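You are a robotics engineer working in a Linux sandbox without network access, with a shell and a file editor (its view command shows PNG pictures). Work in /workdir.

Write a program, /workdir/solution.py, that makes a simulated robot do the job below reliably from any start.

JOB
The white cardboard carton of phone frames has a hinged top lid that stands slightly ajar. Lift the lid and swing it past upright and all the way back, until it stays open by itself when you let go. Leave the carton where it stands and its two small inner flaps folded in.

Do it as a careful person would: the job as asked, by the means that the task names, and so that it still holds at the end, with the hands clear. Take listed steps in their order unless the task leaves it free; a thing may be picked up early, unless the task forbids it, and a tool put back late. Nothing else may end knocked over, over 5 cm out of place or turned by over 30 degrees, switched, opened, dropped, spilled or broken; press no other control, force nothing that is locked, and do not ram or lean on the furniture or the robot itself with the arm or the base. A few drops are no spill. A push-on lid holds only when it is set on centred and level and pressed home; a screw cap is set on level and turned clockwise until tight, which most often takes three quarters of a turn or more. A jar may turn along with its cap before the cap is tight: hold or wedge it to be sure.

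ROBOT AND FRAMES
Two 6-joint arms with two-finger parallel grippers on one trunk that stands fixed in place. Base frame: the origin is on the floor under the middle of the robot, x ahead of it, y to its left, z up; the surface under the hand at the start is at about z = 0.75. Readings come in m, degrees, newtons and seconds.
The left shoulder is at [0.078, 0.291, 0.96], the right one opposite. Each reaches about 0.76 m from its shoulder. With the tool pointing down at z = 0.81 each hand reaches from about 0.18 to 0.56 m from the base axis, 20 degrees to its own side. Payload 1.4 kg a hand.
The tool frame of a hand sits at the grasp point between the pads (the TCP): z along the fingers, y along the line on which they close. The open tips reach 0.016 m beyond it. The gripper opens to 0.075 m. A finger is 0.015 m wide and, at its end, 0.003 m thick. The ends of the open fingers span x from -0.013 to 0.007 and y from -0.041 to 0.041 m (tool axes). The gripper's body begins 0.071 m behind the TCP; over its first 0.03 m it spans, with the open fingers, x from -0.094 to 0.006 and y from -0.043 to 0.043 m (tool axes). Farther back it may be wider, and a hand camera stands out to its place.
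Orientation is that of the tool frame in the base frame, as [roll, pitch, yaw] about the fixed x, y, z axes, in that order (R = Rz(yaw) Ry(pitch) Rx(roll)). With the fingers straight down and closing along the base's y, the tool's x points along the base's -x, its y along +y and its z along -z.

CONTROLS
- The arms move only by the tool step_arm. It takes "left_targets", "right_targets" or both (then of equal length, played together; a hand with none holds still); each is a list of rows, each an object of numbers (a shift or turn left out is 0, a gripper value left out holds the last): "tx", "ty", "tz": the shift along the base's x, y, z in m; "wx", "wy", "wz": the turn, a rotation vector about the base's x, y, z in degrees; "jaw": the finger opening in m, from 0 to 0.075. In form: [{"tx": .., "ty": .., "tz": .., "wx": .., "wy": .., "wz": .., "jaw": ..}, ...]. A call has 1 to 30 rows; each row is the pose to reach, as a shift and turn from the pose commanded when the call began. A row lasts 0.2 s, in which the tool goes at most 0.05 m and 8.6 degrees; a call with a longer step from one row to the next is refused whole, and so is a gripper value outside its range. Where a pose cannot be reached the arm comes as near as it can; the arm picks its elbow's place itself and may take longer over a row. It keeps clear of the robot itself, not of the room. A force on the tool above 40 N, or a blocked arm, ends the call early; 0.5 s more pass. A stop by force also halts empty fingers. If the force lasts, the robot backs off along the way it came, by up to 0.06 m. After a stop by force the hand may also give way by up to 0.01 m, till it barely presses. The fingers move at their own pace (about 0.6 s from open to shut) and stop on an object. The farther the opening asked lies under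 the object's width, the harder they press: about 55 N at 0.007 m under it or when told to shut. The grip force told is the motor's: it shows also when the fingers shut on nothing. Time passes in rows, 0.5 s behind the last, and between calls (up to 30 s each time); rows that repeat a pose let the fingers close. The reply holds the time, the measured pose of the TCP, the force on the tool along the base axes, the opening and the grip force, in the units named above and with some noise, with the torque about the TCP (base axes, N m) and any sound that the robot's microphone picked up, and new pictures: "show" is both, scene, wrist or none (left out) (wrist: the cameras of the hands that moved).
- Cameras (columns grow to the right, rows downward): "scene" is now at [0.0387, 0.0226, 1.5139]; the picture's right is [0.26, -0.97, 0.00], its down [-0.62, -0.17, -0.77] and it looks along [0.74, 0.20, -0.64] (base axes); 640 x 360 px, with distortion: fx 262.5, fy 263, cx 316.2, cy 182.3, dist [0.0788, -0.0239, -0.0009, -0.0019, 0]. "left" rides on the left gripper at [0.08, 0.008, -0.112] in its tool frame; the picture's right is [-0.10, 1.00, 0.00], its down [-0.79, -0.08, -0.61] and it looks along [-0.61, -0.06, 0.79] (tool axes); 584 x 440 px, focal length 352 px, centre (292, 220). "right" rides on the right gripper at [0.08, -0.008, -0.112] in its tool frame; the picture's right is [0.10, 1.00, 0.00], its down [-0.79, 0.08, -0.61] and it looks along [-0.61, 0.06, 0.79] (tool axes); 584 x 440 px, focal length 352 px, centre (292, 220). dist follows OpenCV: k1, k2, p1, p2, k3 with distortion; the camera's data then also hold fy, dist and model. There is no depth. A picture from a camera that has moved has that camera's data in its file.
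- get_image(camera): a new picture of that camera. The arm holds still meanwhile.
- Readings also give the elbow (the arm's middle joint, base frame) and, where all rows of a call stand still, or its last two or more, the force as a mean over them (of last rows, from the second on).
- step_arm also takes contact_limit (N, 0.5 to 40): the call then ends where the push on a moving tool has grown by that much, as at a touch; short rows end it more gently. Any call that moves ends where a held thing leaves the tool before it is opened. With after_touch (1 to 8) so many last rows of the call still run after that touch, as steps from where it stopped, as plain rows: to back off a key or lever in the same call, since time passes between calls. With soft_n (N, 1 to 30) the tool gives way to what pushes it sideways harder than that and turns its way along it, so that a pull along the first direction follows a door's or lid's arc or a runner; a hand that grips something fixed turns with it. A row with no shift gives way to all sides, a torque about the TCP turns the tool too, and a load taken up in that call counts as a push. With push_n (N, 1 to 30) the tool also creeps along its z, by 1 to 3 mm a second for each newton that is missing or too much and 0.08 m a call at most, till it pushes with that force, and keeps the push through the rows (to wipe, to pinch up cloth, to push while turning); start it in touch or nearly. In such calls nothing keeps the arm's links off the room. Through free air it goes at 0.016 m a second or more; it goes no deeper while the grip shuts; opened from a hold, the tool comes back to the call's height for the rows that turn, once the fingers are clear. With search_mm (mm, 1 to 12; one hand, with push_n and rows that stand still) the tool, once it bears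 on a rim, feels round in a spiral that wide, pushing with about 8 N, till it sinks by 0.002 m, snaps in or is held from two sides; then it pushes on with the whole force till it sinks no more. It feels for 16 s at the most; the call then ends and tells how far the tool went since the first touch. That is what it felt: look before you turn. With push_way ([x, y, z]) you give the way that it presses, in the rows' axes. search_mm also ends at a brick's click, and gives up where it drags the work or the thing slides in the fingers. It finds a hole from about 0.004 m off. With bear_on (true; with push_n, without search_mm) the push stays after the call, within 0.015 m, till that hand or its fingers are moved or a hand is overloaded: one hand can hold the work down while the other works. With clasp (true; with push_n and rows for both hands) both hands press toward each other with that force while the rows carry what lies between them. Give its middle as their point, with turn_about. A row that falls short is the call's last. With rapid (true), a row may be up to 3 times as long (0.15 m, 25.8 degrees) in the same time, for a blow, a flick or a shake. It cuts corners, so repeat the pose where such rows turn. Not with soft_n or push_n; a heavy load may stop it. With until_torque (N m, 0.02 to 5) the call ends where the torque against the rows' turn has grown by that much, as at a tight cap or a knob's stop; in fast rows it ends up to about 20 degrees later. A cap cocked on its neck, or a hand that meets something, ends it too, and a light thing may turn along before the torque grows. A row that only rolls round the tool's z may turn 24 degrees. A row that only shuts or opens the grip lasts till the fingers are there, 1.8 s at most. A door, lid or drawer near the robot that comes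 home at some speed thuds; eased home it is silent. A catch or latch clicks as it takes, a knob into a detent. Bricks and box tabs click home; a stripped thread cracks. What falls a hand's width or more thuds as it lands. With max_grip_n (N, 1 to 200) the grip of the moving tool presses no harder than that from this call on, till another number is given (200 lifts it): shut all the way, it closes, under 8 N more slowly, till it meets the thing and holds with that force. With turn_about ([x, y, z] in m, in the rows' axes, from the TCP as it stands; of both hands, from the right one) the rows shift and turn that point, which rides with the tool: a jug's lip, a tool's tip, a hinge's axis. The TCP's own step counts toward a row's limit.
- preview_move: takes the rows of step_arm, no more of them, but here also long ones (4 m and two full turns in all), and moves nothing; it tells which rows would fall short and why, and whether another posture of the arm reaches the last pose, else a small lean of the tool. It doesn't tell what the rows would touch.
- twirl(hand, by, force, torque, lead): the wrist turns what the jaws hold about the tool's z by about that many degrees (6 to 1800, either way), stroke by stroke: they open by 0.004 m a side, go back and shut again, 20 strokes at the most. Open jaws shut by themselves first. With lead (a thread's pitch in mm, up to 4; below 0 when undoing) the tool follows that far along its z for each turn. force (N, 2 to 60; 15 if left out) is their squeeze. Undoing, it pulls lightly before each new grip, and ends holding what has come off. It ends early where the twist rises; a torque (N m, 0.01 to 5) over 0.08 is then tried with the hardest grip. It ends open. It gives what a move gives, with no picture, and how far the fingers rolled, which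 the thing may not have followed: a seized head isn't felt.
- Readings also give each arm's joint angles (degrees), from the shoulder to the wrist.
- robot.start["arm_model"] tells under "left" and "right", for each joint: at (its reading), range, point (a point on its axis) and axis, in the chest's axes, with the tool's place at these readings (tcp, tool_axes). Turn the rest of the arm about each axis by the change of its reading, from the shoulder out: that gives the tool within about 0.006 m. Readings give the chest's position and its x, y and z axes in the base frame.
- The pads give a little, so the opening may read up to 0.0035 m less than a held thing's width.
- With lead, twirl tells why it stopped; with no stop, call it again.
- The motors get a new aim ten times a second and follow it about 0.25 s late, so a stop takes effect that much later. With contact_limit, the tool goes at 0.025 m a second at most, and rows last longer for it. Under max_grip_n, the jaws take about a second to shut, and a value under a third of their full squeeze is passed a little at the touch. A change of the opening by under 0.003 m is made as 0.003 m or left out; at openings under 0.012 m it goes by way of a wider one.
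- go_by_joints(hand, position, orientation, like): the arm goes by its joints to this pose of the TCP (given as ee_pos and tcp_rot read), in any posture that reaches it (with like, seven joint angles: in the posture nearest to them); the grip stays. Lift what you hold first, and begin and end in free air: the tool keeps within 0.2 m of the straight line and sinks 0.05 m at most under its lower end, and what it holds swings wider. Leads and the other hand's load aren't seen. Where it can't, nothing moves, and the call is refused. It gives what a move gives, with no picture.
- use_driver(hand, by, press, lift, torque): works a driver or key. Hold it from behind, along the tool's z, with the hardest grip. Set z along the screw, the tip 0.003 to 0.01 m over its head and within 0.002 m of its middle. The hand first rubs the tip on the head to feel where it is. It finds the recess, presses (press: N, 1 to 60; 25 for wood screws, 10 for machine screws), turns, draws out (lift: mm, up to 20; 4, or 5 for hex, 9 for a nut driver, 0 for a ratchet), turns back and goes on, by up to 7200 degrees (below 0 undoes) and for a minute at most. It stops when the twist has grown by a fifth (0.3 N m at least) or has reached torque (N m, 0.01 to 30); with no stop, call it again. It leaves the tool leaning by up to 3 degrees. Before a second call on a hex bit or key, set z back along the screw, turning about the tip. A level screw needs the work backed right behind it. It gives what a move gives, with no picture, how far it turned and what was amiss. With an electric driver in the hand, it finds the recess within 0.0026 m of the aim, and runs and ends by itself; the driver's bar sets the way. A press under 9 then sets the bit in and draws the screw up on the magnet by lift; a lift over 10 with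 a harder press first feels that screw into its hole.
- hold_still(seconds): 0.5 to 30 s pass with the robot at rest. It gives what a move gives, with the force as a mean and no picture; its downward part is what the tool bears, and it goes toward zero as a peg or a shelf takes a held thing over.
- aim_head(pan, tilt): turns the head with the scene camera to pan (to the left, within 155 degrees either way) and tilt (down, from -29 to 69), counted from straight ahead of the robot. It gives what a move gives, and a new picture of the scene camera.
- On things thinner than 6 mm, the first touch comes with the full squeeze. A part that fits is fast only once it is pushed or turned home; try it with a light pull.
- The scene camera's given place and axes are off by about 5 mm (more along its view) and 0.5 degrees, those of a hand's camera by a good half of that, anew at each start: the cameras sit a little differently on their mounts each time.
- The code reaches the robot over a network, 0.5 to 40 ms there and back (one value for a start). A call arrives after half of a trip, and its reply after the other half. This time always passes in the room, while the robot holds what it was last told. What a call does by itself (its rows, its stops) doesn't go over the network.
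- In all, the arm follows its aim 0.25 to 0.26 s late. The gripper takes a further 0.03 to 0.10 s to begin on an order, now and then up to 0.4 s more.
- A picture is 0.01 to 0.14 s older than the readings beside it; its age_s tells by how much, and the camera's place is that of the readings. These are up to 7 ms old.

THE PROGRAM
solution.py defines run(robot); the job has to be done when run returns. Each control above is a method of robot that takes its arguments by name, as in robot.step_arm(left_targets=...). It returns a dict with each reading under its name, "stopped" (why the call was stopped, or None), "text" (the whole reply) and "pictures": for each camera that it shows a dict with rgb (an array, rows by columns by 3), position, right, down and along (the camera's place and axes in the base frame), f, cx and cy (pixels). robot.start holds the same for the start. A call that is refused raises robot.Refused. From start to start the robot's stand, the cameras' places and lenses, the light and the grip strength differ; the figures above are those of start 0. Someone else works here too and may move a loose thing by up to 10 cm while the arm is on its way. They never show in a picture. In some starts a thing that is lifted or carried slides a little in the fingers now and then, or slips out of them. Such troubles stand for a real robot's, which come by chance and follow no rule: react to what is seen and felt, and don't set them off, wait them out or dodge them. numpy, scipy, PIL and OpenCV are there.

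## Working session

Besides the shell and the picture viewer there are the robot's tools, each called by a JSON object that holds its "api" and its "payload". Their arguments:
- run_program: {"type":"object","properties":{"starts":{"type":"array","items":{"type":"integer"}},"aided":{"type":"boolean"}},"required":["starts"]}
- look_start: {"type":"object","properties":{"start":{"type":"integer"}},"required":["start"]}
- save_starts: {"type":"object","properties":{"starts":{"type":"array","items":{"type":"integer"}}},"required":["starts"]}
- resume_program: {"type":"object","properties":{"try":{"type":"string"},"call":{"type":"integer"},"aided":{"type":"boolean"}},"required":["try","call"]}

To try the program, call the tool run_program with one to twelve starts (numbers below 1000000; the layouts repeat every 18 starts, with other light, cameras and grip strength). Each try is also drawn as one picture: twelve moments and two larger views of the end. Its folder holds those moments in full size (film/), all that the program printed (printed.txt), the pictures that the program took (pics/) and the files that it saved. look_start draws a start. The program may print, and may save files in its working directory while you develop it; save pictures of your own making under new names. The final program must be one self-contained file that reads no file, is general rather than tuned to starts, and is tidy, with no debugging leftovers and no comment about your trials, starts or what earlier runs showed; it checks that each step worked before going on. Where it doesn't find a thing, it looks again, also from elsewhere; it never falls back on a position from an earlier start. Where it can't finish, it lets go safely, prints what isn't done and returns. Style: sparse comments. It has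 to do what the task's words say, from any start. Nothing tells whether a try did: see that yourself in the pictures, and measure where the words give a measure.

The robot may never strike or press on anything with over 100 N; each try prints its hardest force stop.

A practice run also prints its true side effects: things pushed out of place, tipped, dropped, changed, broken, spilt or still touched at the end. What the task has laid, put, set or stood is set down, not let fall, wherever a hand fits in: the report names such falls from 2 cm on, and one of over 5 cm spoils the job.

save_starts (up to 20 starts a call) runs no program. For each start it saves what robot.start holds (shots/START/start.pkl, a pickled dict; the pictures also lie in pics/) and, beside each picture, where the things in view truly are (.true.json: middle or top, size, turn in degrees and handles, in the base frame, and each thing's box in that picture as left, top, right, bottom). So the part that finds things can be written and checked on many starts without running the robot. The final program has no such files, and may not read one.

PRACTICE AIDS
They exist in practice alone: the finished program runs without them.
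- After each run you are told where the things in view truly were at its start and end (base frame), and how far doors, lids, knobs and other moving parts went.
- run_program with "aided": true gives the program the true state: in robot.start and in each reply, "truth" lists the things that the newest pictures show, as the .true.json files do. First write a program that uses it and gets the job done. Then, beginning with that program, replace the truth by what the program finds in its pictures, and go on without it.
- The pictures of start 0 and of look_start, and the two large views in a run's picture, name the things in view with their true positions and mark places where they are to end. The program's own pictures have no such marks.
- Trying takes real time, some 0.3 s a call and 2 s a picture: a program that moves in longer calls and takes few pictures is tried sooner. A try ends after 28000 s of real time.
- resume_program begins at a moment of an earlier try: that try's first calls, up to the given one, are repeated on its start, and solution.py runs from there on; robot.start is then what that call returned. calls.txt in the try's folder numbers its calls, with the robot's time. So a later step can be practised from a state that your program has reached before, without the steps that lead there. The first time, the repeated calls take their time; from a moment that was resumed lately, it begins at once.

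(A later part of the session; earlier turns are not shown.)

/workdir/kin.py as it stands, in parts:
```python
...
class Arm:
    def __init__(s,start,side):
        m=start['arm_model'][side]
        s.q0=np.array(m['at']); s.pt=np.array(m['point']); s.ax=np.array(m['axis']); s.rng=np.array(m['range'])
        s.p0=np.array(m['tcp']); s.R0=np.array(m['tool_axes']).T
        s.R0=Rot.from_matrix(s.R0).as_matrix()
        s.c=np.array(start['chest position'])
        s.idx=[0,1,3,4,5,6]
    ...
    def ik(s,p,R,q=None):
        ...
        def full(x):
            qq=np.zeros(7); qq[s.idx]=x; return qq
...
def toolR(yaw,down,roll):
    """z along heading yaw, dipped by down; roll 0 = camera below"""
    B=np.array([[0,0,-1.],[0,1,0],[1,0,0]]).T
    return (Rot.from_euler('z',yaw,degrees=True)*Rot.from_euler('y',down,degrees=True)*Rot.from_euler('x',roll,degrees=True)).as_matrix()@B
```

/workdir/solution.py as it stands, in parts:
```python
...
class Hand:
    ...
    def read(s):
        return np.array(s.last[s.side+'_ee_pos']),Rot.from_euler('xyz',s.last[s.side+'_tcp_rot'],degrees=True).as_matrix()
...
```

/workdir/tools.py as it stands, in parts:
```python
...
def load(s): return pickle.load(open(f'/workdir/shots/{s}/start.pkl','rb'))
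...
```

View /workdir/pics/z.png

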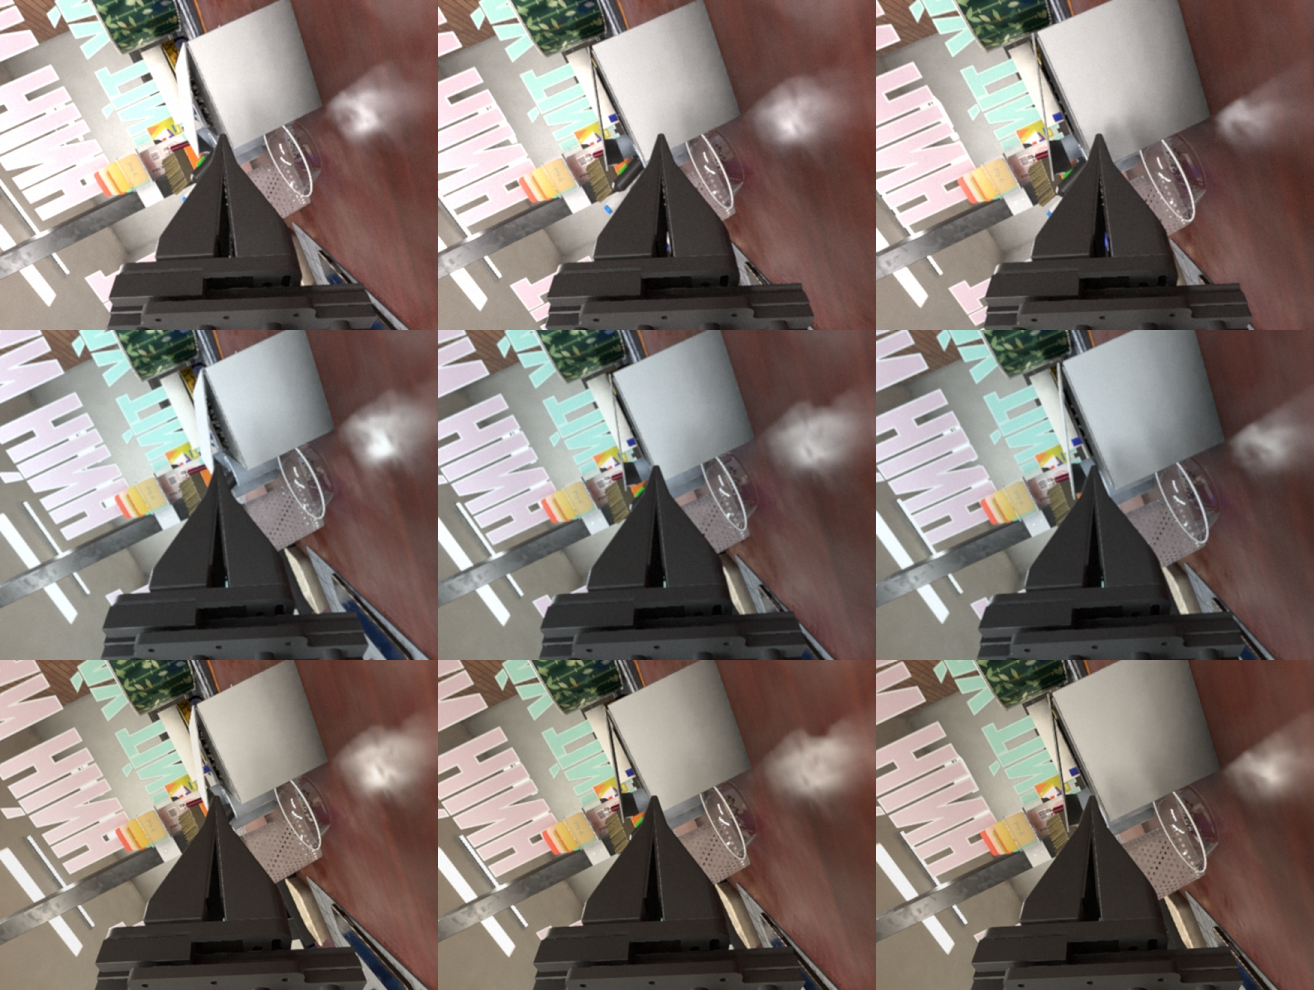

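```bash
cd /workdir; python3 -c "
import cv2,numpy as np,glob
t=[]
for s,i in [(1,1),(14,2),(3,3),(16,1)]:
    f=sorted(glob.glob(f'runs/006_start{s}/pics/*left.png'))[i]
    im=cv2.imread(f)[0:260,190:490]
    t.append(cv2.resize(np.ascontiguousarray(np.rot90(im,-1)),None,fx=1.8,fy=1.8,interpolation=cv2.INTER_CUBIC))
cv2.imwrite('pics/z3.png',np.vstack([np.hstack(t[:2]),np.hstack(t[2:])]))
"
```

```text
(no output)
```

View /workdir/pics/z3.png

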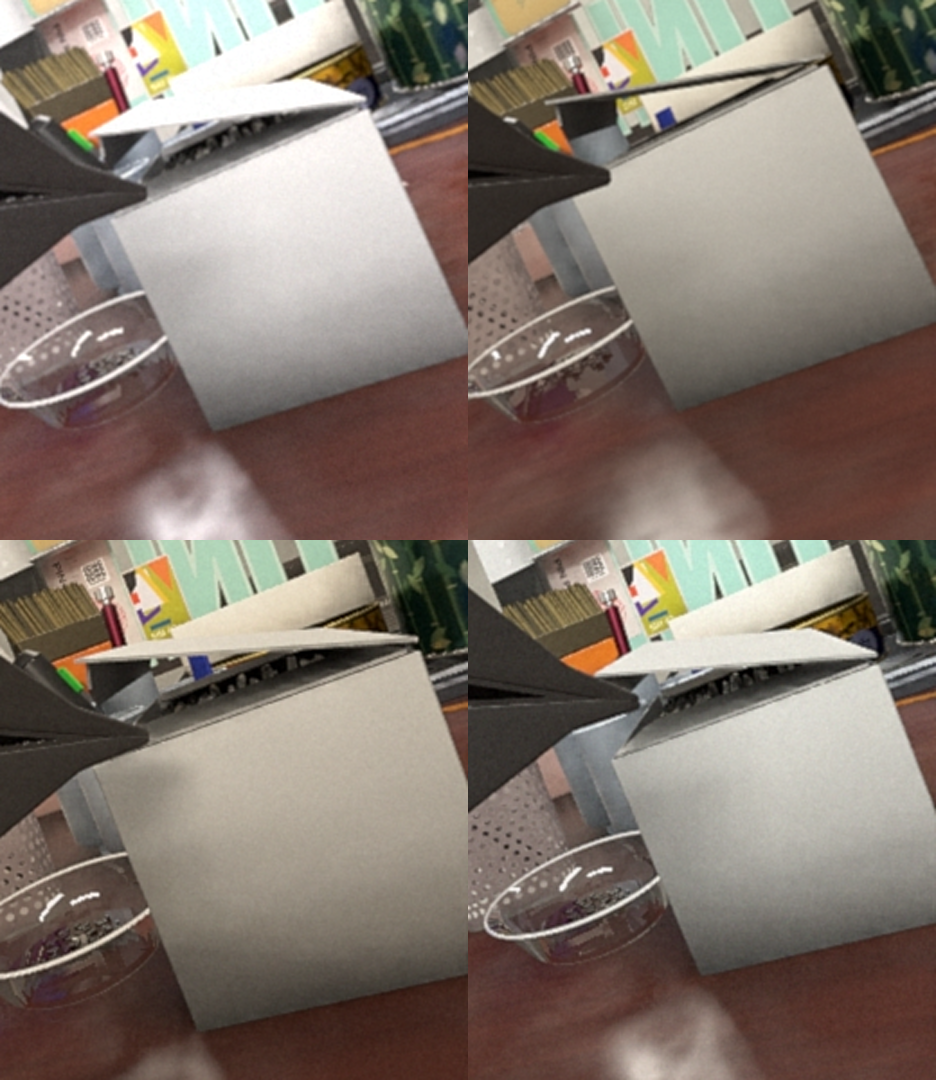

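```bash
cd /workdir; cat > vis.txt <<'E'
import cv2
import numpy as np
from scipy.optimize import least_squares
from scipy.spatial.transform import Rotation

# Carton frame: origin at the near top corner on the hinge side, x along the hinge, y across, z up.
LENGTH, WIDTH, HEIGHT = 0.16, 0.09, 0.085
HINGE = np.array([0.0, 0.0005, 0.0025])
LID_WIDTH = 0.09
TABLE_Z = 0.75
AJAR = 18.0
X, Y, Z = np.eye(3)

TIP = np.array([-0.003, 0.0, 0.016])  # middle of the shut fingertips, tool frame
# The shut left gripper in its own camera (px), and the point of its fingers relative to the apex.
APEX = np.array([290.0, 172.0])
GRIPPER_OUTLINE = np.array([(284, 170), (247, 242), (188, 325), (186, 346), (132, 352), (112, 440),
                            (500, 440), (482, 378), (392, 378), (386, 325), (333, 242), (296, 170)])
POINT_OUTLINE = np.array([(-33, 62), (-15, 28), (-4, 2), (4, 2), (15, 28), (33, 62)], float)


def turn(axis, degrees):
    return Rotation.from_rotvec(np.radians(degrees) * np.asarray(axis, float)).as_matrix()


def on_lid(along, out, angle):
    """Points of the lid's plane in the carton frame."""
    along, out, a = np.broadcast_arrays(along, out, np.radians(angle))
    return HINGE + np.stack([along, out * np.cos(a), out * np.sin(a)], -1)


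class Carton:
    def __init__(self, origin, axes, lid=AJAR, fit=0.0):
        self.origin, self.axes, self.lid, self.fit = np.array(origin, float), np.array(axes, float), lid, fit

    def world(self, points):
        return points @ self.axes.T + self.origin

    def local(self, points):
        return (points - self.origin) @ self.axes

    @property
    def yaw(self):
        return np.degrees(np.arctan2(self.axes[1, 0], self.axes[0, 0]))


class View:
    """A picture with its camera and its colour gradients."""

    def __init__(self, picture, sigma=0.8):
        self.position = np.array(picture["position"], float)
        self.axes = Rotation.from_matrix([picture["right"], picture["down"], picture["along"]]).as_matrix()
        self.focal = np.array([picture["f"], picture.get("fy", picture["f"])], float)
        self.centre = np.array([picture["cx"], picture["cy"]], float)
        self.dist = picture.get("dist")
        self.rgb = np.ascontiguousarray(picture["rgb"])
        lab = cv2.cvtColor(self.rgb.astype(np.float32) / 255, cv2.COLOR_RGB2Lab)
        self.lab = cv2.GaussianBlur(lab, (0, 0), sigma)
        self.gx = cv2.Sobel(self.lab, cv2.CV_32F, 1, 0) / 8
        self.gy = cv2.Sobel(self.lab, cv2.CV_32F, 0, 1) / 8
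        self.busy = np.sqrt((self.gx ** 2 + self.gy ** 2).sum(-1))
        self.open = np.ones(self.busy.shape, np.float32)

    def project(self, points):
        cam = (points - self.position) @ self.axes.T
        xy = cam[..., :2] / np.maximum(cam[..., 2:], 0.01)
        if self.dist is not None:
            k1, k2, p1, p2, k3 = self.dist
            x, y = np.moveaxis(np.clip(xy, -1.7, 1.7), -1, 0)
            r2 = x * x + y * y
            radial = 1 + r2 * (k1 + r2 * (k2 + r2 * k3))
            xy = np.stack([x * radial + 2 * p1 * x * y + p2 * (r2 + 2 * x * x),
                           y * radial + 2 * p2 * x * y + p1 * (r2 + 2 * y * y)], -1)
        return xy * self.focal + self.centre

    def sample(self, image, px):
        flat = px.reshape(-1, 2).astype(np.float32)
        grid = np.pad(flat, ((0, -len(flat) % 1024), (0, 0))).reshape(-1, 1024, 2)
        values = cv2.remap(image, grid, None, cv2.INTER_LINEAR)
        return values.reshape((-1,) + image.shape[2:])[:len(flat)].reshape(px.shape[:-1] + image.shape[2:])

    def lines(self, points, ahead):
        """Pixels and unit normals of edge points; ahead lies a little farther along each edge."""
        px = self.project(points)
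        way = self.project(ahead) - px
        way /= np.linalg.norm(way, axis=-1, keepdims=True) + 1e-9
        return px, np.stack([-way[..., 1], way[..., 0]], -1)

    def contrast(self, px, normal):
        """Colour step per pixel across an edge, less that along it."""
        gx, gy = self.sample(self.gx, px), self.sample(self.gy, px)
        nx, ny = normal[..., :1], normal[..., 1:]
        across = np.linalg.norm(gx * nx + gy * ny, axis=-1)
        along = np.linalg.norm(gy * nx - gx * ny, axis=-1)
        return np.maximum(across - 1.5 * along, 0)

    def edge(self, px, normal):
        step = self.contrast(px, normal)
        return step / (step + 1.5)

    def plain(self, px):
        """Near 1 on smooth, colourless surfaces."""
        lab = self.sample(self.lab, px)
        colour = np.hypot(lab[..., 1], lab[..., 2]) / (lab[..., 0] + 16)
        smooth = 1 / (1 + (self.sample(self.busy, px) / 2.5) ** 2)
        return smooth / (1 + (colour / 0.2) ** 4) * np.clip(lab[..., 0] / 25, 0, 1)

    def mean(self, values, px, seen=1.0):
        """Mean over the last axis; points that the picture doesn't show are left out."""
        weight = self.sample(self.open, px) * seen
        return (values * weight).sum(-1) / (weight.sum(-1) + 0.15 * values.shape[-1]) * 1.15


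def along_edges(corners, count):
    """Points on the open polyline through the corners, each with a neighbour farther along."""
    a, b = np.asarray(corners)[:-1, None], np.asarray(corners)[1:, None]
    share = np.linspace(0.08, 0.92, count)[:, None]
    size = a.shape[-1]
    return (a + (b - a) * share).reshape(-1, size), (a + (b - a) * (share + 0.02)).reshape(-1, size)


def front_model(count):
    corners = np.array([(0, 0, 0), (0, WIDTH, 0), (0, WIDTH, -HEIGHT), (0, 0, -HEIGHT), (0, 0, 0)])
    share = np.linspace(0.13, 0.87, 4)
    inside = np.array([(0, a * WIDTH, -b * HEIGHT) for a in share for b in share])
    return *along_edges(corners, count), inside


def lid_model(angle, count):
    corners = on_lid(np.array([0, 0, 1, 1, 0]) * LENGTH, np.array([0, 1, 1, 0, 0]) * LID_WIDTH, angle)
    along, out = np.meshgrid(np.linspace(0.1, 0.9, 5) * LENGTH, np.linspace(0.15, 0.85, 4) * LID_WIDTH)
    return *along_edges(corners, count), on_lid(along.ravel(), out.ravel(), angle)


def place(origins, axes, points):
    return np.einsum("nij,pj->npi", axes, points) + origins[:, None]


def match(view, origins, axes, model):
    """How well the edges and the faces of a model agree with the picture, for many poses."""
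    points, ahead, inside = (place(origins, axes, part) for part in model)
    px, normal = view.lines(points, ahead)
    face = view.project(inside)
    return view.mean(view.edge(px, normal), px) * view.mean(view.plain(face), face)


def find_on_table(view, lids=(AJAR,)):
    """The best standing pose of the carton anywhere in front of the robot."""
    best = None
    x, y = np.meshgrid(np.arange(0.36, 0.80, 0.005), np.arange(-0.30, 0.40, 0.004))
    spots = np.stack([x.ravel(), y.ravel(), np.full(x.size, TABLE_Z + HEIGHT)], -1)
    probes = np.array([(0, a, b) for a in (-0.025, 0.025) for b in (-0.02, -0.05)])
    spots = spots[view.plain(view.project(spots[:, None] + probes)).mean(-1) > 0.25]
    if not len(spots):
        return None
    rng = np.random.default_rng(0)
    for lid in lids:
        model = [np.vstack(pair) for pair in zip(front_model(5), lid_model(lid, 7))]

        def rate(poses):
            axes = Rotation.from_euler("z", poses[:, 3:], degrees=True).as_matrix()
            return match(view, poses[:, :3] - axes[:, :, 1] * WIDTH / 2, axes, model)

        poses = np.vstack([np.c_[spots, np.full(len(spots), yaw)] for yaw in range(-42, 43, 6)])
        scores = np.concatenate([rate(part) for part in np.array_split(poses, len(poses) // 8000 + 1)])
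        for spread in (1, 0.5, 0.25):
            poses = np.repeat(poses[np.argsort(-scores)[:40]], 30, 0)
            poses += rng.normal(size=poses.shape) * [0.003, 0.002, 0, 2.5] * spread
            scores = rate(poses)
        if best is None or scores.max() > best.fit:
            pose = poses[scores.argmax()]
            axes = turn(Z, pose[3])
            best = Carton(pose[:3] - axes[:, 1] * WIDTH / 2, axes, lid, scores.max())
    return best


def snap(view, guess, reach, sigma_m, sigma_deg, prior):
    """Pull the near face of the carton onto the edges in the picture, in all six degrees of freedom."""
    points, ahead, _ = front_model(20)
    middle = np.array([0, WIDTH / 2, -HEIGHT / 2])
    carton = guess
    for span in reach:
        px, normal = view.lines(carton.world(points), carton.world(ahead))
        offsets = np.arange(-span, span + 0.1, 0.5)
        trail = px[:, None] + offsets[:, None] * normal[:, None]
        step = view.contrast(trail, normal[:, None]) * view.sample(view.open, trail)
        pick = (np.sqrt(step) * np.exp(-0.5 * (offsets / span) ** 2)).argmax(1)
        rows = np.arange(len(px))
        target, strength = trail[rows, pick], step[rows, pick]
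        weight = np.sqrt(strength / (strength + 1.5)) * (view.sample(view.open, px) > 0.9)

        def moved(d, base=carton):
            axes = Rotation.from_rotvec(d[3:]).as_matrix() @ base.axes
            return Carton(base.world(middle) + d[:3] - axes @ middle, axes, base.lid)

        def misfit(d):
            c = moved(d)
            off = ((view.project(c.world(points)) - target) * normal).sum(-1) * weight
            off = off / np.sqrt(1 + (off / (0.35 * span)) ** 2)
            tilt = Rotation.from_matrix(c.axes @ prior.axes.T).as_rotvec(degrees=True)
            return np.r_[off, (c.world(middle) - prior.world(middle)) / sigma_m, tilt / sigma_deg]

        carton = moved(least_squares(misfit, np.zeros(6), x_scale=[0.001] * 3 + [0.01] * 3, max_nfev=8).x)
    px, normal = view.lines(carton.world(points), carton.world(ahead))
    face = view.project(carton.world(front_model(1)[2]))
    carton.fit = view.mean(view.edge(px, normal), px) * view.mean(view.plain(face), face)
    return carton


def find_near(view, guess, sigma_m=0.015, sigma_deg=4.0):
    """The pose of the carton in a hand's picture, given a rough one."""
    rng = np.random.default_rng(0)
    model = front_model(8)
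    middle = np.array([0, WIDTH / 2, -HEIGHT / 2])
    scale = np.array([sigma_m] * 3 + [np.radians(sigma_deg)] * 3)

    def posed(d):
        axes = Rotation.from_rotvec(d[:, 3:]).as_matrix() @ guess.axes
        return guess.world(middle) + d[:, :3] - axes @ middle, axes

    shifts = rng.normal(size=(12000, 6)) * scale * 1.2
    scores = match(view.soft, *posed(shifts), model)
    for spread in (0.25, 0.12):
        shifts = np.repeat(shifts[np.argsort(-scores)[:60]], 40, 0)
        shifts += rng.normal(size=shifts.shape) * scale * spread * [1, 1, 1, 2, 2, 2]
        scores = match(view.soft, *posed(shifts), model)
    origins, axes = posed(shifts[np.argsort(-scores)[:18:3]])
    fits = [snap(view, Carton(o, a, guess.lid), (8, 5, 3, 2), sigma_m, sigma_deg, guess)
            for o, a in zip(origins, axes)]
    return max(fits, key=lambda c: c.fit)


def hand_view(picture):
    view = View(picture, 1.0)
    view.soft = View(picture, 2.5)
    view.soft.gx *= 2
    view.soft.gy *= 2
    hidden = cv2.fillPoly(np.zeros(view.open.shape, np.uint8), [GRIPPER_OUTLINE], 1)
    view.open = view.soft.open = 1 - cv2.dilate(hidden, np.ones((15, 33), np.uint8)).astype(np.float32)
    return view
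E
cat > t1.py <<'E'
exec(open('vis.txt').read())
import pickle,glob,time,sys
np.set_printoptions(precision=1,suppress=True,linewidth=200)
def true_carton(tr):
    for t in tr:
        if t['name']=='carton lid':
            ax=np.array(t['axis']);yaw=np.degrees(np.arctan2(ax[1],ax[0]));A=turn(Z,yaw)
            return Carton(np.array(t['pivot'])-A@[0.08,0.001,0.002],A,t['now'])
def draw(v,c,lid=True,s=1):
    im=cv2.resize(v.rgb[...,::-1],None,fx=s,fy=s,interpolation=cv2.INTER_CUBIC)
    for m,col in ((front_model(12),(0,255,0)),(lid_model(c.lid,12),(255,0,255)))[:1+lid]:
        for p in v.project(c.world(m[0])): cv2.circle(im,tuple(np.round((p+.5)*s-.5).astype(int).tolist()),1,col,-1)
    return im
if __name__=='__main__':
  tiles=[]
  for d in sorted(glob.glob('runs/006_*')):
    log=pickle.load(open(d+'/log.pkl','rb'))
    for tag,r in log:
        P=r.get('pictures',{})
        if tag=='head':
            T=true_carton(r['truth']); t=time.time(); v=View(P['scene'],0.6); c=find_on_table(v); S=c
            print(d,'scene err',(c.origin-T.origin)*1000,round(c.yaw-T.yaw,1),'fit',round(c.fit,2),'t',round(time.time()-t,1))
        elif 'left' in P:
            t=time.time(); v=hand_view(P['left']); c=find_near(v,S)
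            e=np.array([0,0.072,0.01])
            print('   ',tag,(c.world(e)-T.world(e))*1000,Rotation.from_matrix(c.axes@T.axes.T).as_rotvec(degrees=True),'fit',round(c.fit,2),'t',round(time.time()-t,1))
            tiles.append(draw(v,c)[:250,200:500])
  cv2.imwrite('pics/z.png',np.vstack([np.hstack(tiles[i:i+4]) for i in range(0,len(tiles),4)]))
E
python3 t1.py
```

```text
runs/006_start1 scene err [20.1  6.4  0. ] 1.1 fit 0.63 t 3.2
    far [-6.1 -0.2 29.5] [-4.4  0.2 -0.8] fit 0.74 t 0.8
    img [-6.   4.6 29.3] [-3.8  1.4  0. ] fit 0.7 t 0.6
    img [-6.3  5.  26.8] [-4.3  0.3 -0.9] fit 0.68 t 0.6
    c [-8.7  2.5 28.2] [-3.8 -2.   0.4] fit 0.71 t 0.5
runs/006_start11 scene err [-5.4  3.9  0. ] 0.6 fit 0.56 t 3.2
    far [ 4.5  1.9 11.3] [-4.6  3.4 -0.7] fit 0.71 t 0.5
    img [ 5.4  6.3 11.9] [-4.5  3.5 -1.2] fit 0.7 t 0.6
    img [ 5.5  7.  11.2] [-4.8  3.4 -1.3] fit 0.67 t 0.6
    c [ 4.2  4.1 13. ] [-4.   3.7  0.5] fit 0.69 t 0.5
runs/006_start14 scene err [7.7 3.3 0. ] -0.5 fit 0.58 t 2.5
    far [ 2.7  1.3 15.5] [-6.   3.6 -1.1] fit 0.72 t 0.7
    img [ 4.2  6.1 16.4] [-5.9  4.5 -1.3] fit 0.69 t 0.7
    img [ 3.2  6.7 16. ] [-6.2  3.4 -1.5] fit 0.65 t 0.7
    c [ 0.5  4.4 15.9] [-5.7  0.7  0.2] fit 0.69 t 0.7
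runs/006_start16 scene err [3.8 1.4 0. ] 0.1 fit 0.65 t 2.9
    far [ -3.2 -11.4  20.5] [-1.6  1.4 -2.9] fit 0.7 t 0.6
    img [-3.1 -7.8 20.4] [-1.4  2.1 -2.5] fit 0.69 t 0.7
    img [-5.5 -5.7 19. ] [-1.3  0.1 -2.5] fit 0.64 t 0.7
    c [ -4.2 -10.6  21.4] [-1.1  3.  -2.1] fit 0.67 t 0.7
runs/006_start2 scene err [ 0.9 -5.4  0. ] -0.2 fit 0.61 t 2.4
    far [5.7 0.8 2.6] [0.4 0.2 1.6] fit 0.79 t 0.4
    img [8.6 2.3 4.2] [0.5 3.2 1.9] fit 0.78 t 0.4
    img [6.4 1.  2.1] [0.6 0.1 2. ] fit 0.75 t 0.4
    c [ 8.2 -0.2  4.6] [0.6 3.5 1.5] fit 0.76 t 0.5
runs/006_start3 scene err [14.3  0.5  0. ] 0.2 fit 0.62 t 1.7
    far [ 1.8 -1.  14.8] [-1.1  1.   0. ] fit 0.66 t 0.4
    img [ 1.6  1.5 14.3] [-0.8  2.2  0.4] fit 0.66 t 0.5
    img [ 0.4  1.9 12.8] [-1.2  0.8 -0.6] fit 0.62 t 0.4
    c [ 0.9 -0.8 14.6] [-0.9  2.   0.1] fit 0.66 t 0.4
```

View /workdir/pics/z.png

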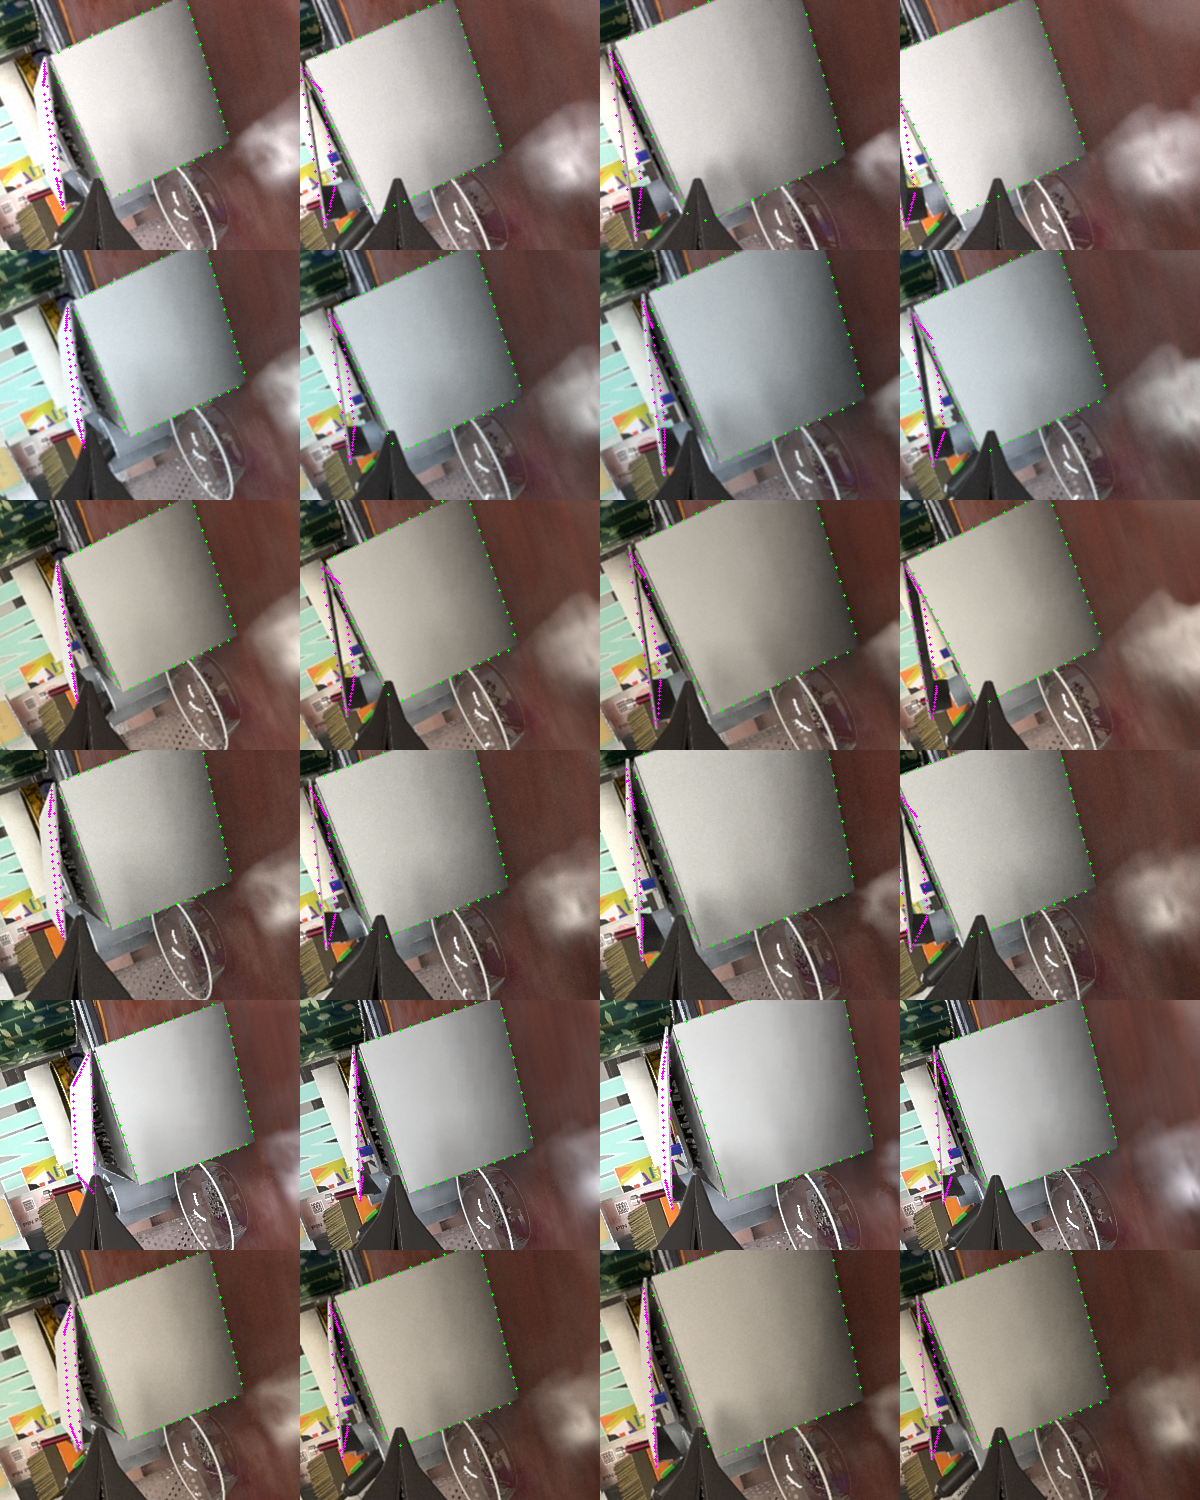

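```bash
cd /workdir; python3 -c "
import cv2,numpy as np
a=cv2.imread('runs/003_start0/pics/002_left.png'); a=cv2.convertScaleAbs(a,alpha=2.0)
a=cv2.resize(a[140:440],None,fx=2,fy=2,interpolation=cv2.INTER_CUBIC)
for x in range(0,584,50): cv2.line(a,(2*x,0),(2*x,8),(0,255,0)); cv2.putText(a,str(x),(2*x,22),0,.4,(0,160,0))
for y in range(150,440,50): cv2.line(a,(0,2*(y-140)),(8,2*(y-140)),(0,255,0)); cv2.putText(a,str(y),(10,2*(y-140)),0,.4,(0,160,0))
cv2.imwrite('pics/z.png',a)
"
```

```text
(no output)
```

View /workdir/pics/z.png

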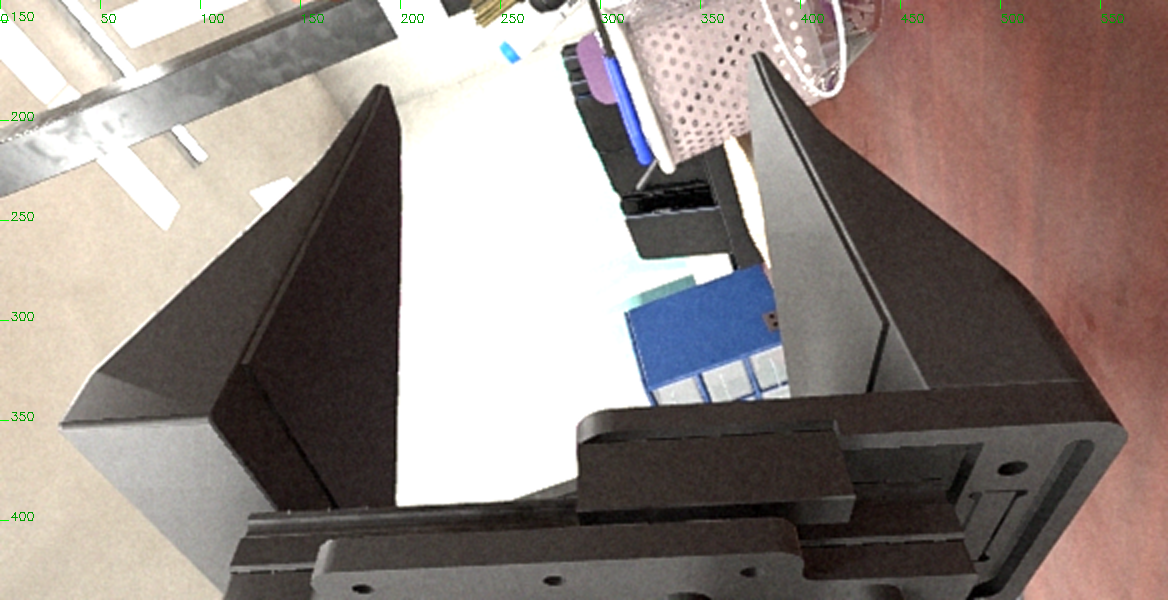

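```bash
cd /workdir; python3 -c "
import numpy as np
np.set_printoptions(precision=4,suppress=True)
C=np.array([0.08,0.008,-0.112]);M=np.array([[-.1,1,0],[-.79,-.08,-.61],[-.61,-.06,.79]])
def bp(u,v,y):
    u=u/2+7;v=v/2+140-1
    d=M.T@[(u-292)/352,(v-220)/352,1]; return C+d*(y-C[1])/d[1]
print('left finger'); 
for p in [(386,88),(400,130),(398,300),(397,500),(246,362),(332,505),(212,412)]: print(p,bp(*p,-0.0375))
print('right finger')
for p in [(753,55),(750,100),(770,265),(789,398),(885,322),(870,390),(928,388)]: print(p,bp(*p,0.0375))
"
```

```text
left finger
(386, 88) [ 0.0072 -0.0375  0.0122]
(400, 130) [-0.004  -0.0375  0.0129]
(398, 300) [-0.0253 -0.0375 -0.0167]
(397, 500) [-0.0475 -0.0375 -0.0463]
(246, 362) [ 0.0139 -0.0375 -0.0603]
(332, 505) [-0.0201 -0.0375 -0.0607]
(212, 412) [ 0.016  -0.0375 -0.0683]
right finger
(753, 55) [0.0082 0.0375 0.0108]
(750, 100) [-0.0024  0.0375  0.0108]
(770, 265) [-0.0247  0.0375 -0.0147]
(789, 398) [-0.0392  0.0375 -0.035 ]
(885, 322) [ 0.0133  0.0375 -0.06  ]
(870, 390) [ 0.0012  0.0375 -0.0606]
(928, 388) [ 0.0162  0.0375 -0.0705]
```

```bash
cd /workdir; sed -i 's/^TIP = np.array(\[-0.003, 0.0, 0.016\])/TIP = np.array([0.0, 0.0, 0.016])/' vis.txt; cat >> vis.txt <<'E'


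APEX_SHIFTS = np.stack(np.meshgrid(np.arange(-28.0, 29), np.arange(-24.0, 25)), -1).reshape(-1, 2)


def apex_votes(view):
    """How well each shift of the dark point of the shut fingers fits a hand's picture."""
    points, ahead = along_edges(POINT_OUTLINE, 6)
    way = (ahead - points) / np.linalg.norm(ahead - points, axis=1, keepdims=True)
    outward = np.stack([way[:, 1], -way[:, 0]], -1)
    px = APEX + APEX_SHIFTS[:, None] + points
    inner, outer = view.sample(view.lab, px - 2 * outward), view.sample(view.lab, px + 2 * outward)
    step = np.linalg.norm(outer - inner, axis=-1) * (outer[..., 0] > inner[..., 0] - 3)
    dark = 1 / (1 + (inner[..., 0] / 35) ** 6 + (np.hypot(inner[..., 1], inner[..., 2]) / 9) ** 4)
    return (dark * step / (step + 12)).mean(-1)


def lid_angle(view, carton):
    """The angle at which the lid's edges fit best, and how clearly its near edge shows there."""
    angles = np.arange(4.0, 208, 0.5)[:, None, None]
    out = np.linspace(0.25, 0.96, 24) * LID_WIDTH
    slack = np.array([-0.0007, 0, 0.0007])[:, None, None, None, None] * Z
    near = view.lines(*(carton.world(on_lid(0, r, angles) + slack) for r in (out, out + 0.002)))
    clear = view.mean(view.edge(*near), near[0]).max(0)[:, 0]
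    along = np.linspace(0.03, 0.5, 12) * LENGTH
    slack = np.linspace(-0.003, 0.003, 7)[:, None]
    free = view.lines(*(carton.world(on_lid(x, LID_WIDTH + slack, angles)) for x in (along, along + 0.004)))
    score = clear + 0.3 * view.mean(view.edge(*free), free[0]).max(-1)
    return angles.ravel(), score, clear
E
cat > t2.py <<'E'
exec(open('t1.py').read().split("if __name__")[0])
for d in sorted(glob.glob('runs/006_*')):
    log=pickle.load(open(d+'/log.pkl','rb'))
    for tag,r in log:
        P=r.get('pictures',{})
        if tag=='head': S=true_carton(r['truth'])
        elif 'left' in P:
            v=hand_view(P['left']); c=find_near(v,S); a=apex_votes(v)
            A,s,cl=lid_angle(v,c); i=s.argmax(); far=np.abs(A-A[i])>6
            print(d,tag,APEX_SHIFTS[a.argmax()],round(a.max(),2),'lid',A[i],round(s[i],2),round(cl[i],2),'second',A[far][s[far].argmax()],round(s[far].max(),2))
E
python3 t2.py
cat > t3.py <<'E'
from kin import *; from tools import *
np.set_printoptions(precision=3,suppress=True,linewidth=200)
L=Arm(load(0),'left')
# finger surface samples
pts=[]
for z in np.linspace(0.016,-0.071,30):
    h=np.interp(-z,[-0.016,0.025,0.06,0.071],[0.003,0.011,0.026,0.028]); x0=np.interp(-z,[-0.016,0.071],[-0.008,-0.07]); x1=np.interp(-z,[-.016,.071],[0.007,0.014])
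    for x in np.linspace(x0,x1,12):
        for y in (-h,h): pts.append((x,y,z))
for x in np.linspace(-0.094,0.014,10):
    for y in np.linspace(-.043,.043,8): pts.append((x,y,-0.071))
pts=np.array(pts)
def path(th):
    d=np.interp(th,[10,35],[0.012,0.028]); r=np.interp(th,[10,60,120],[0.076,0.066,0.06])
    return np.array([d,r*np.cos(np.radians(th)),0.0025+r*np.sin(np.radians(th))]),toolR(-22,np.interp(th,[35,170],[14,35]),np.interp(th,[35,170],[-80,-60]))
for o in ((0.59,-0.002),(0.54,0.048)):
  q=np.array([20,40,0,130,-60,90,80.])
  for th in (8,20,35,60,90,120,150,170,185,196):
    t,R=path(th); P=(pts-[0,0,0.016])@R.T+t
    dd=np.maximum(np.maximum([0,0,-.085]-P,P-[.16,.09,.0015]),0); clear=np.linalg.norm(dd,axis=1).min()
    m=(P[:,0]>0)&(np.hypot(P[:,1],P[:,2]-.0025)<0.09); ang=np.degrees(np.arctan2(P[m,2]-.0025,P[m,1]))%360; k=np.where(ang<300,ang,0).argmax()
    tcp=t-R@[0,0,.016]+[o[0],o[1],0.835]; q,e1,e2=L.ik(tcp,R,q)
    print(th,'box clear',round(clear*1000),'lid at',round(ang[k],1),'by',pts[m][k],'q',q.round(0),round(e1,1),'cam',tcp+R@[0.08,0.008,-.112])
E
python3 t3.py
```

```text
runs/006_start1 far [7. 6.] 0.43 lid 18.0 0.78 0.78 second 11.5 0.66
runs/006_start1 img [8. 9.] 0.51 lid 17.0 0.91 0.87 second 8.0 0.47
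runs/006_start1 img [8. 7.] 0.49 lid 18.0 0.8 0.73 second 4.0 0.6
runs/006_start1 c [8. 7.] 0.51 lid 19.0 0.97 0.83 second 11.5 0.66
runs/006_start11 far [ 1. 11.] 0.43 lid 18.0 0.79 0.79 second 11.5 0.65
runs/006_start11 img [0. 9.] 0.58 lid 18.5 0.84 0.66 second 4.0 0.62
runs/006_start11 img [0. 8.] 0.44 lid 19.0 0.7 0.7 second 4.0 0.61
runs/006_start11 c [1. 9.] 0.54 lid 17.0 0.94 0.9 second 10.5 0.57
runs/006_start14 far [-1.  9.] 0.41 lid 18.5 0.79 0.79 second 8.0 0.56
runs/006_start14 img [-2.  9.] 0.56 lid 17.5 0.89 0.88 second 8.5 0.47
runs/006_start14 img [-2. 10.] 0.49 lid 17.0 0.83 0.83 second 4.0 0.62
runs/006_start14 c [-2.  9.] 0.52 lid 18.5 1.01 0.88 second 10.0 0.7
runs/006_start16 far [-12.  -8.] 0.45 lid 16.5 0.97 0.79 second 4.0 0.46
runs/006_start16 img [-11.  -7.] 0.54 lid 18.5 0.87 0.75 second 4.0 0.51
runs/006_start16 img [-10.  -5.] 0.46 lid 17.5 1.05 0.78 second 10.5 0.67
runs/006_start16 c [-11.  -7.] 0.57 lid 17.0 0.95 0.91 second 6.5 0.5
runs/006_start2 far [7. 3.] 0.49 lid 18.5 0.85 0.85 second 4.0 0.57
runs/006_start2 img [6. 3.] 0.51 lid 18.5 0.83 0.83 second 12.0 0.56
runs/006_start2 img [7. 7.] 0.44 lid 20.0 0.82 0.82 second 4.0 0.6
runs/006_start2 c [6. 3.] 0.51 lid 18.5 0.78 0.65 second 4.5 0.53
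runs/006_start3 far [10.  5.] 0.41 lid 14.5 0.8 0.8 second 4.0 0.54
runs/006_start3 img [10.  5.] 0.47 lid 18.5 0.98 0.77 second 5.0 0.59
runs/006_start3 img [9. 4.] 0.45 lid 18.5 0.92 0.79 second 12.0 0.62
runs/006_start3 c [10.  5.] 0.51 lid 18.5 0.79 0.66 second 5.0 0.57
8 box clear 8 lid at 14.0 by [-0.002 -0.006  0.001] q [ 17.  48.   0. 116. -60.  85.  79.] 0.0 cam [0.453 0.05  0.858]
20 box clear 22 lid at 26.8 by [ 0.006 -0.007 -0.002] q [ 17.  46.   0. 114. -56.  86.  79.] 0.0 cam [0.459 0.044 0.873]
35 box clear 38 lid at 42.9 by [ 0.009 -0.008 -0.011] q [ 19.  45.   0. 111. -52.  87.  79.] 0.0 cam [0.469 0.033 0.888]
60 box clear 54 lid at 66.1 by [ 0.007 -0.003  0.016] q [ 22.  42.   0. 106. -40.  90.  76.] 0.0 cam [0.469 0.009 0.909]
90 box clear 60 lid at 96.4 by [ 0.007 -0.003  0.016] q [ 26.  41.   0.  98. -27.  93.  73.] 0.0 cam [ 0.469 -0.021  0.92 ]
120 box clear 58 lid at 125.8 by [0.007 0.003 0.016] q [ 29.  45.   0.  89. -16.  96.  71.] 0.0 cam [ 0.47  -0.048  0.914]
150 box clear 51 lid at 155.7 by [0.007 0.003 0.016] q [31. 50.  0. 79. -7. 98. 68.] 0.0 cam [ 0.471 -0.067  0.898]
170 box clear 42 lid at 175.0 by [0.007 0.003 0.016] q [32. 54.  0. 74. -2. 98. 66.] 0.0 cam [ 0.471 -0.072  0.883]
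185 box clear 29 lid at 189.3 by [0.007 0.003 0.016] q [32. 55.  0. 75. -5. 98. 66.] 0.0 cam [ 0.471 -0.073  0.867]
196 box clear 19 lid at 199.6 by [0.007 0.003 0.016] q [32. 56.  0. 76. -7. 98. 65.] 0.0 cam [ 0.471 -0.071  0.856]
8 box clear 8 lid at 14.0 by [-0.002 -0.006  0.001] q [ 12.  42.   0. 132. -70.  80.  77.] 0.0 cam [0.403 0.1   0.858]
20 box clear 22 lid at 26.8 by [ 0.006 -0.007 -0.002] q [ 12.  40.   0. 131. -66.  81.  78.] 0.0 cam [0.409 0.094 0.873]
35 box clear 38 lid at 42.9 by [ 0.009 -0.008 -0.011] q [ 14.  37.   0. 128. -61.  82.  78.] 0.0 cam [0.419 0.083 0.888]
60 box clear 54 lid at 66.1 by [ 0.007 -0.003  0.016] q [ 18.  32.   0. 124. -48.  86.  75.] 0.0 cam [0.419 0.059 0.909]
90 box clear 60 lid at 96.4 by [ 0.007 -0.003  0.016] q [ 22.  30.   0. 118. -36.  90.  72.] 0.0 cam [0.419 0.029 0.92 ]
120 box clear 58 lid at 125.8 by [0.007 0.003 0.016] q [ 26.  33.   0. 110. -26.  94.  69.] 0.0 cam [0.42  0.002 0.914]
150 box clear 51 lid at 155.7 by [0.007 0.003 0.016] q [ 29.  37.   0. 103. -18.  96.  67.] 0.0 cam [ 0.421 -0.017  0.898]
170 box clear 42 lid at 175.0 by [0.007 0.003 0.016] q [ 30.  40.   0. 100. -15.  96.  64.] 0.0 cam [ 0.421 -0.022  0.883]
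185 box clear 29 lid at 189.3 by [0.007 0.003 0.016] q [ 30.  42.   0. 100. -17.  96.  64.] 0.0 cam [ 0.421 -0.023  0.867]
196 box clear 19 lid at 199.6 by [0.007 0.003 0.016] q [ 29.  44.   0. 101. -19.  96.  64.] 0.0 cam [ 0.421 -0.021  0.856]
```

```bash
cd /workdir; python3 - <<'E'
s=open('vis.txt').read()
s=s.replace("APEX = np.array([290.0, 172.0])","APEX = np.array([290.0, 175.0])").replace("TIP = np.array([0.0, 0.0, 0.016])","TIP = np.array([0.0, 0.0, 0.015])")
open('vis.txt','w').write(s)
E
cat > ctl.txt <<'E'


class Trouble(Exception):
    pass


def pointing(yaw, dip, roll):
    """Tool axes with the fingers heading along yaw and dipped; at roll 0 the camera hangs below."""
    return turn(Z, yaw) @ turn(Y, dip) @ turn(X, roll) @ turn(Y, 90) @ turn(Z, 0) @ np.eye(3)


class Job:
    def __init__(self, robot):
        self.robot, self.reading = robot, robot.start
        self.carton = None
        self.votes = np.zeros(len(APEX_SHIFTS))

    def pose(self, hand="left"):
        axes = Rotation.from_euler("xyz", self.reading[hand + "_tcp_rot"], degrees=True).as_matrix()
        return np.array(self.reading[hand + "_ee_pos"]) + axes @ TIP, axes

    def move(self, goals, step=0.03, hand="left", **extra):
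        """Lead the fingertips through (point, axes) goals, counted from where the hand is read."""
        tip, axes = self.pose(hand)
        poses = [(tip - axes @ TIP, axes)]
        for point, goal in goals:
            swing = Rotation.from_matrix(goal @ axes.T).as_rotvec()
            count = int(max(np.linalg.norm(point - tip) / step, np.degrees(np.linalg.norm(swing)) / 7)) + 1
            for share in np.arange(1, count + 1) / count:
                between = Rotation.from_rotvec(swing * share).as_matrix() @ axes
                poses.append((tip + (point - tip) * share - between @ TIP, between))
            tip, axes = point, goal
        poses.append(poses[-1])
        for first in range(0, len(poses) - 1, 30):
            (start, frame), *rest = poses[first:first + 31]
            rows = [np.r_[p - start, Rotation.from_matrix(a @ frame.T).as_rotvec(degrees=True)] for p, a in rest]
            rows = [dict(zip(("tx", "ty", "tz", "wx", "wy", "wz"), row.tolist()), **extra) for row in rows]
            self.reading = self.robot.step_arm(**{hand + "_targets": rows})
            if self.reading["stopped"]:
                raise Trouble(f"the {hand} arm was stopped: {self.reading['stopped']}")

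    def goal(self, local, angle):
        dip, roll = np.interp(angle, (35, 170), (14, 35)), np.interp(angle, (35, 170), (-80, -60))
        return self.carton.world(np.asarray(local, float)), pointing(self.carton.yaw - 22, dip, roll)

    def around(self, depth, angle):
        radius = np.interp(angle, (10, 60, 120), (0.076, 0.066, 0.06))
        return self.goal(on_lid(depth, radius, angle), angle)

    def settle(self, goal, within=0.002, step=0.006):
        for _ in range(5):
            self.move([goal], step)
            if np.linalg.norm(self.pose()[0] - goal[0]) < within:
                break

    def park(self):
        tip, axes = self.pose("right")
        self.move([(np.r_[tip[:2], max(tip[2], 1.0)], axes), (np.array([0.28, -0.38, 1.0]), axes)], 0.045, "right")
        self.move([(np.array([0.45, 0.22, 0.95]), pointing(-10, 25, -70))], 0.04, jaw=0.0)

    def survey(self):
        self.reading = self.robot.aim_head(pan=5, tilt=45)
        self.carton = find_on_table(View(self.reading["pictures"]["scene"], 0.6))
        note("survey", self, self.carton.fit)

    def look(self, sigma_m=0.006):
        view = hand_view(self.robot.get_image(camera="left")["pictures"]["left"])
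        self.votes += apex_votes(view)
        view.position -= (APEX_SHIFTS[self.votes.argmax()] / view.focal * 0.146) @ view.axes[:2]
        seen = find_near(view, self.carton, sigma_m)
        tip = self.pose()[0]
        local = seen.local(tip)
        origin = tip - self.carton.axes @ local
        angles, score, clear = lid_angle(view, seen)
        jump = origin - self.carton.origin
        self.carton = Carton(origin, self.carton.axes, angles[score.argmax()], seen.fit)
        note("look", self, seen.fit, (local * 1000).round(1), (jump * 1000).round(1), self.carton.lid, score.max(), view=view, seen=seen)

    def open_lid(self):
        self.park()
        self.survey()
        self.move([self.goal((-0.08, 0.076, 0.10), 0), self.goal((-0.08, 0.076, 0.04), 0)])
        self.look(0.015)
        gap = (0.076, 0.0125)
        self.move([self.goal((-0.045, *gap), 0)], 0.015)
        self.look()
        self.settle(self.goal((-0.015, *gap), 0))
        self.look()
        self.settle(self.goal((-0.006, *gap), 0))
        note("mouth", self, (self.carton.local(self.pose()[0]) * 1000).round(1))
        self.move([self.goal((0.012, *gap), 0)], 0.005)
        self.look()
        self.move([self.around(0.018, 20), self.around(0.028, 40)], 0.008)
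        self.look()
        for a, b in ((50, 110), (120, 165)):
            self.move([self.around(0.028, t) for t in np.linspace(a, b, 7)], 0.012)
            self.look()
        self.move([self.around(0.028, 155), self.around(-0.05, 155)], 0.015)
        self.look()
        self.move([self.around(0.028, 155), self.around(0.028, 175)], 0.015)
        self.settle(self.around(0.028, 192))
        self.look()
        self.move([self.around(0.028, 160), self.around(-0.05, 155)], 0.015)
        self.look()
        self.move([self.goal((-0.08, 0.0, 0.08), 100)])
        self.look()
        self.robot.get_image(camera="scene")


def run(robot):
    Job(robot).open_lid()
E
cat > dev.txt <<'E'


import pickle
LOG = []
class Spy:
    def __init__(s, r): s.r = r; s.start = r.start; s.Refused = r.Refused; s.truth = None
    def __getattr__(s, name):
        def call(**kw):
            rep = getattr(s.r, name)(**kw)
            if rep.get('truth'): s.truth = rep['truth']
            LOG.append((name, rep)); return rep
        return call
def note(tag, job, *a, view=None, seen=None):
    T = {t['name']: t for t in (job.robot.truth or [])}
    print(tag, *[round(float(x), 2) if np.ndim(x) == 0 and not isinstance(x, str) else x for x in a], '| true', T.get('carton lid', {}).get('now'), T.get('white carton', {}).get('centre'), file=OUT)
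    if view is not None:
        im = view.rgb[..., ::-1].copy()
        for m, col in ((front_model(12), (0, 255, 0)), (lid_model(job.carton.lid, 12), (255, 0, 255))):
            for p in view.project(seen.world(m[0])): cv2.circle(im, tuple(np.round(p).astype(int).tolist()), 1, col, -1)
        cv2.imwrite(f'fit{len(LOG):03d}.jpg', im)
    LOG.append(('note', dict(tag=tag, carton=None if job.carton is None else dict(vars(job.carton)), seen=None if seen is None else dict(vars(seen)), pos=None if view is None else view.position)))
_run = run
def run(robot):
    global OUT
    OUT = open('notes.txt', 'w')
    try: _run(Spy(robot))
    finally: OUT.close(); pickle.dump(LOG, open('log.pkl', 'wb'))
E
python3 - <<'E'
exec(open('/workdir/vis.txt').read())
from kin import toolR
print(toolR(0,0,0)); print(turn(Y,90).round(3))
E
sed -i 's/ @ turn(Y, 90) @ turn(Z, 0) @ np.eye(3)/ @ turn(Y, 90)/' ctl.txt; cat vis.txt ctl.txt dev.txt > solution.py
```

```text
[[ 0.  0.  1.]
 [ 0.  1.  0.]
 [-1.  0.  0.]]
[[ 0.  0.  1.]
 [ 0.  1.  0.]
 [-1.  0.  0.]]
```

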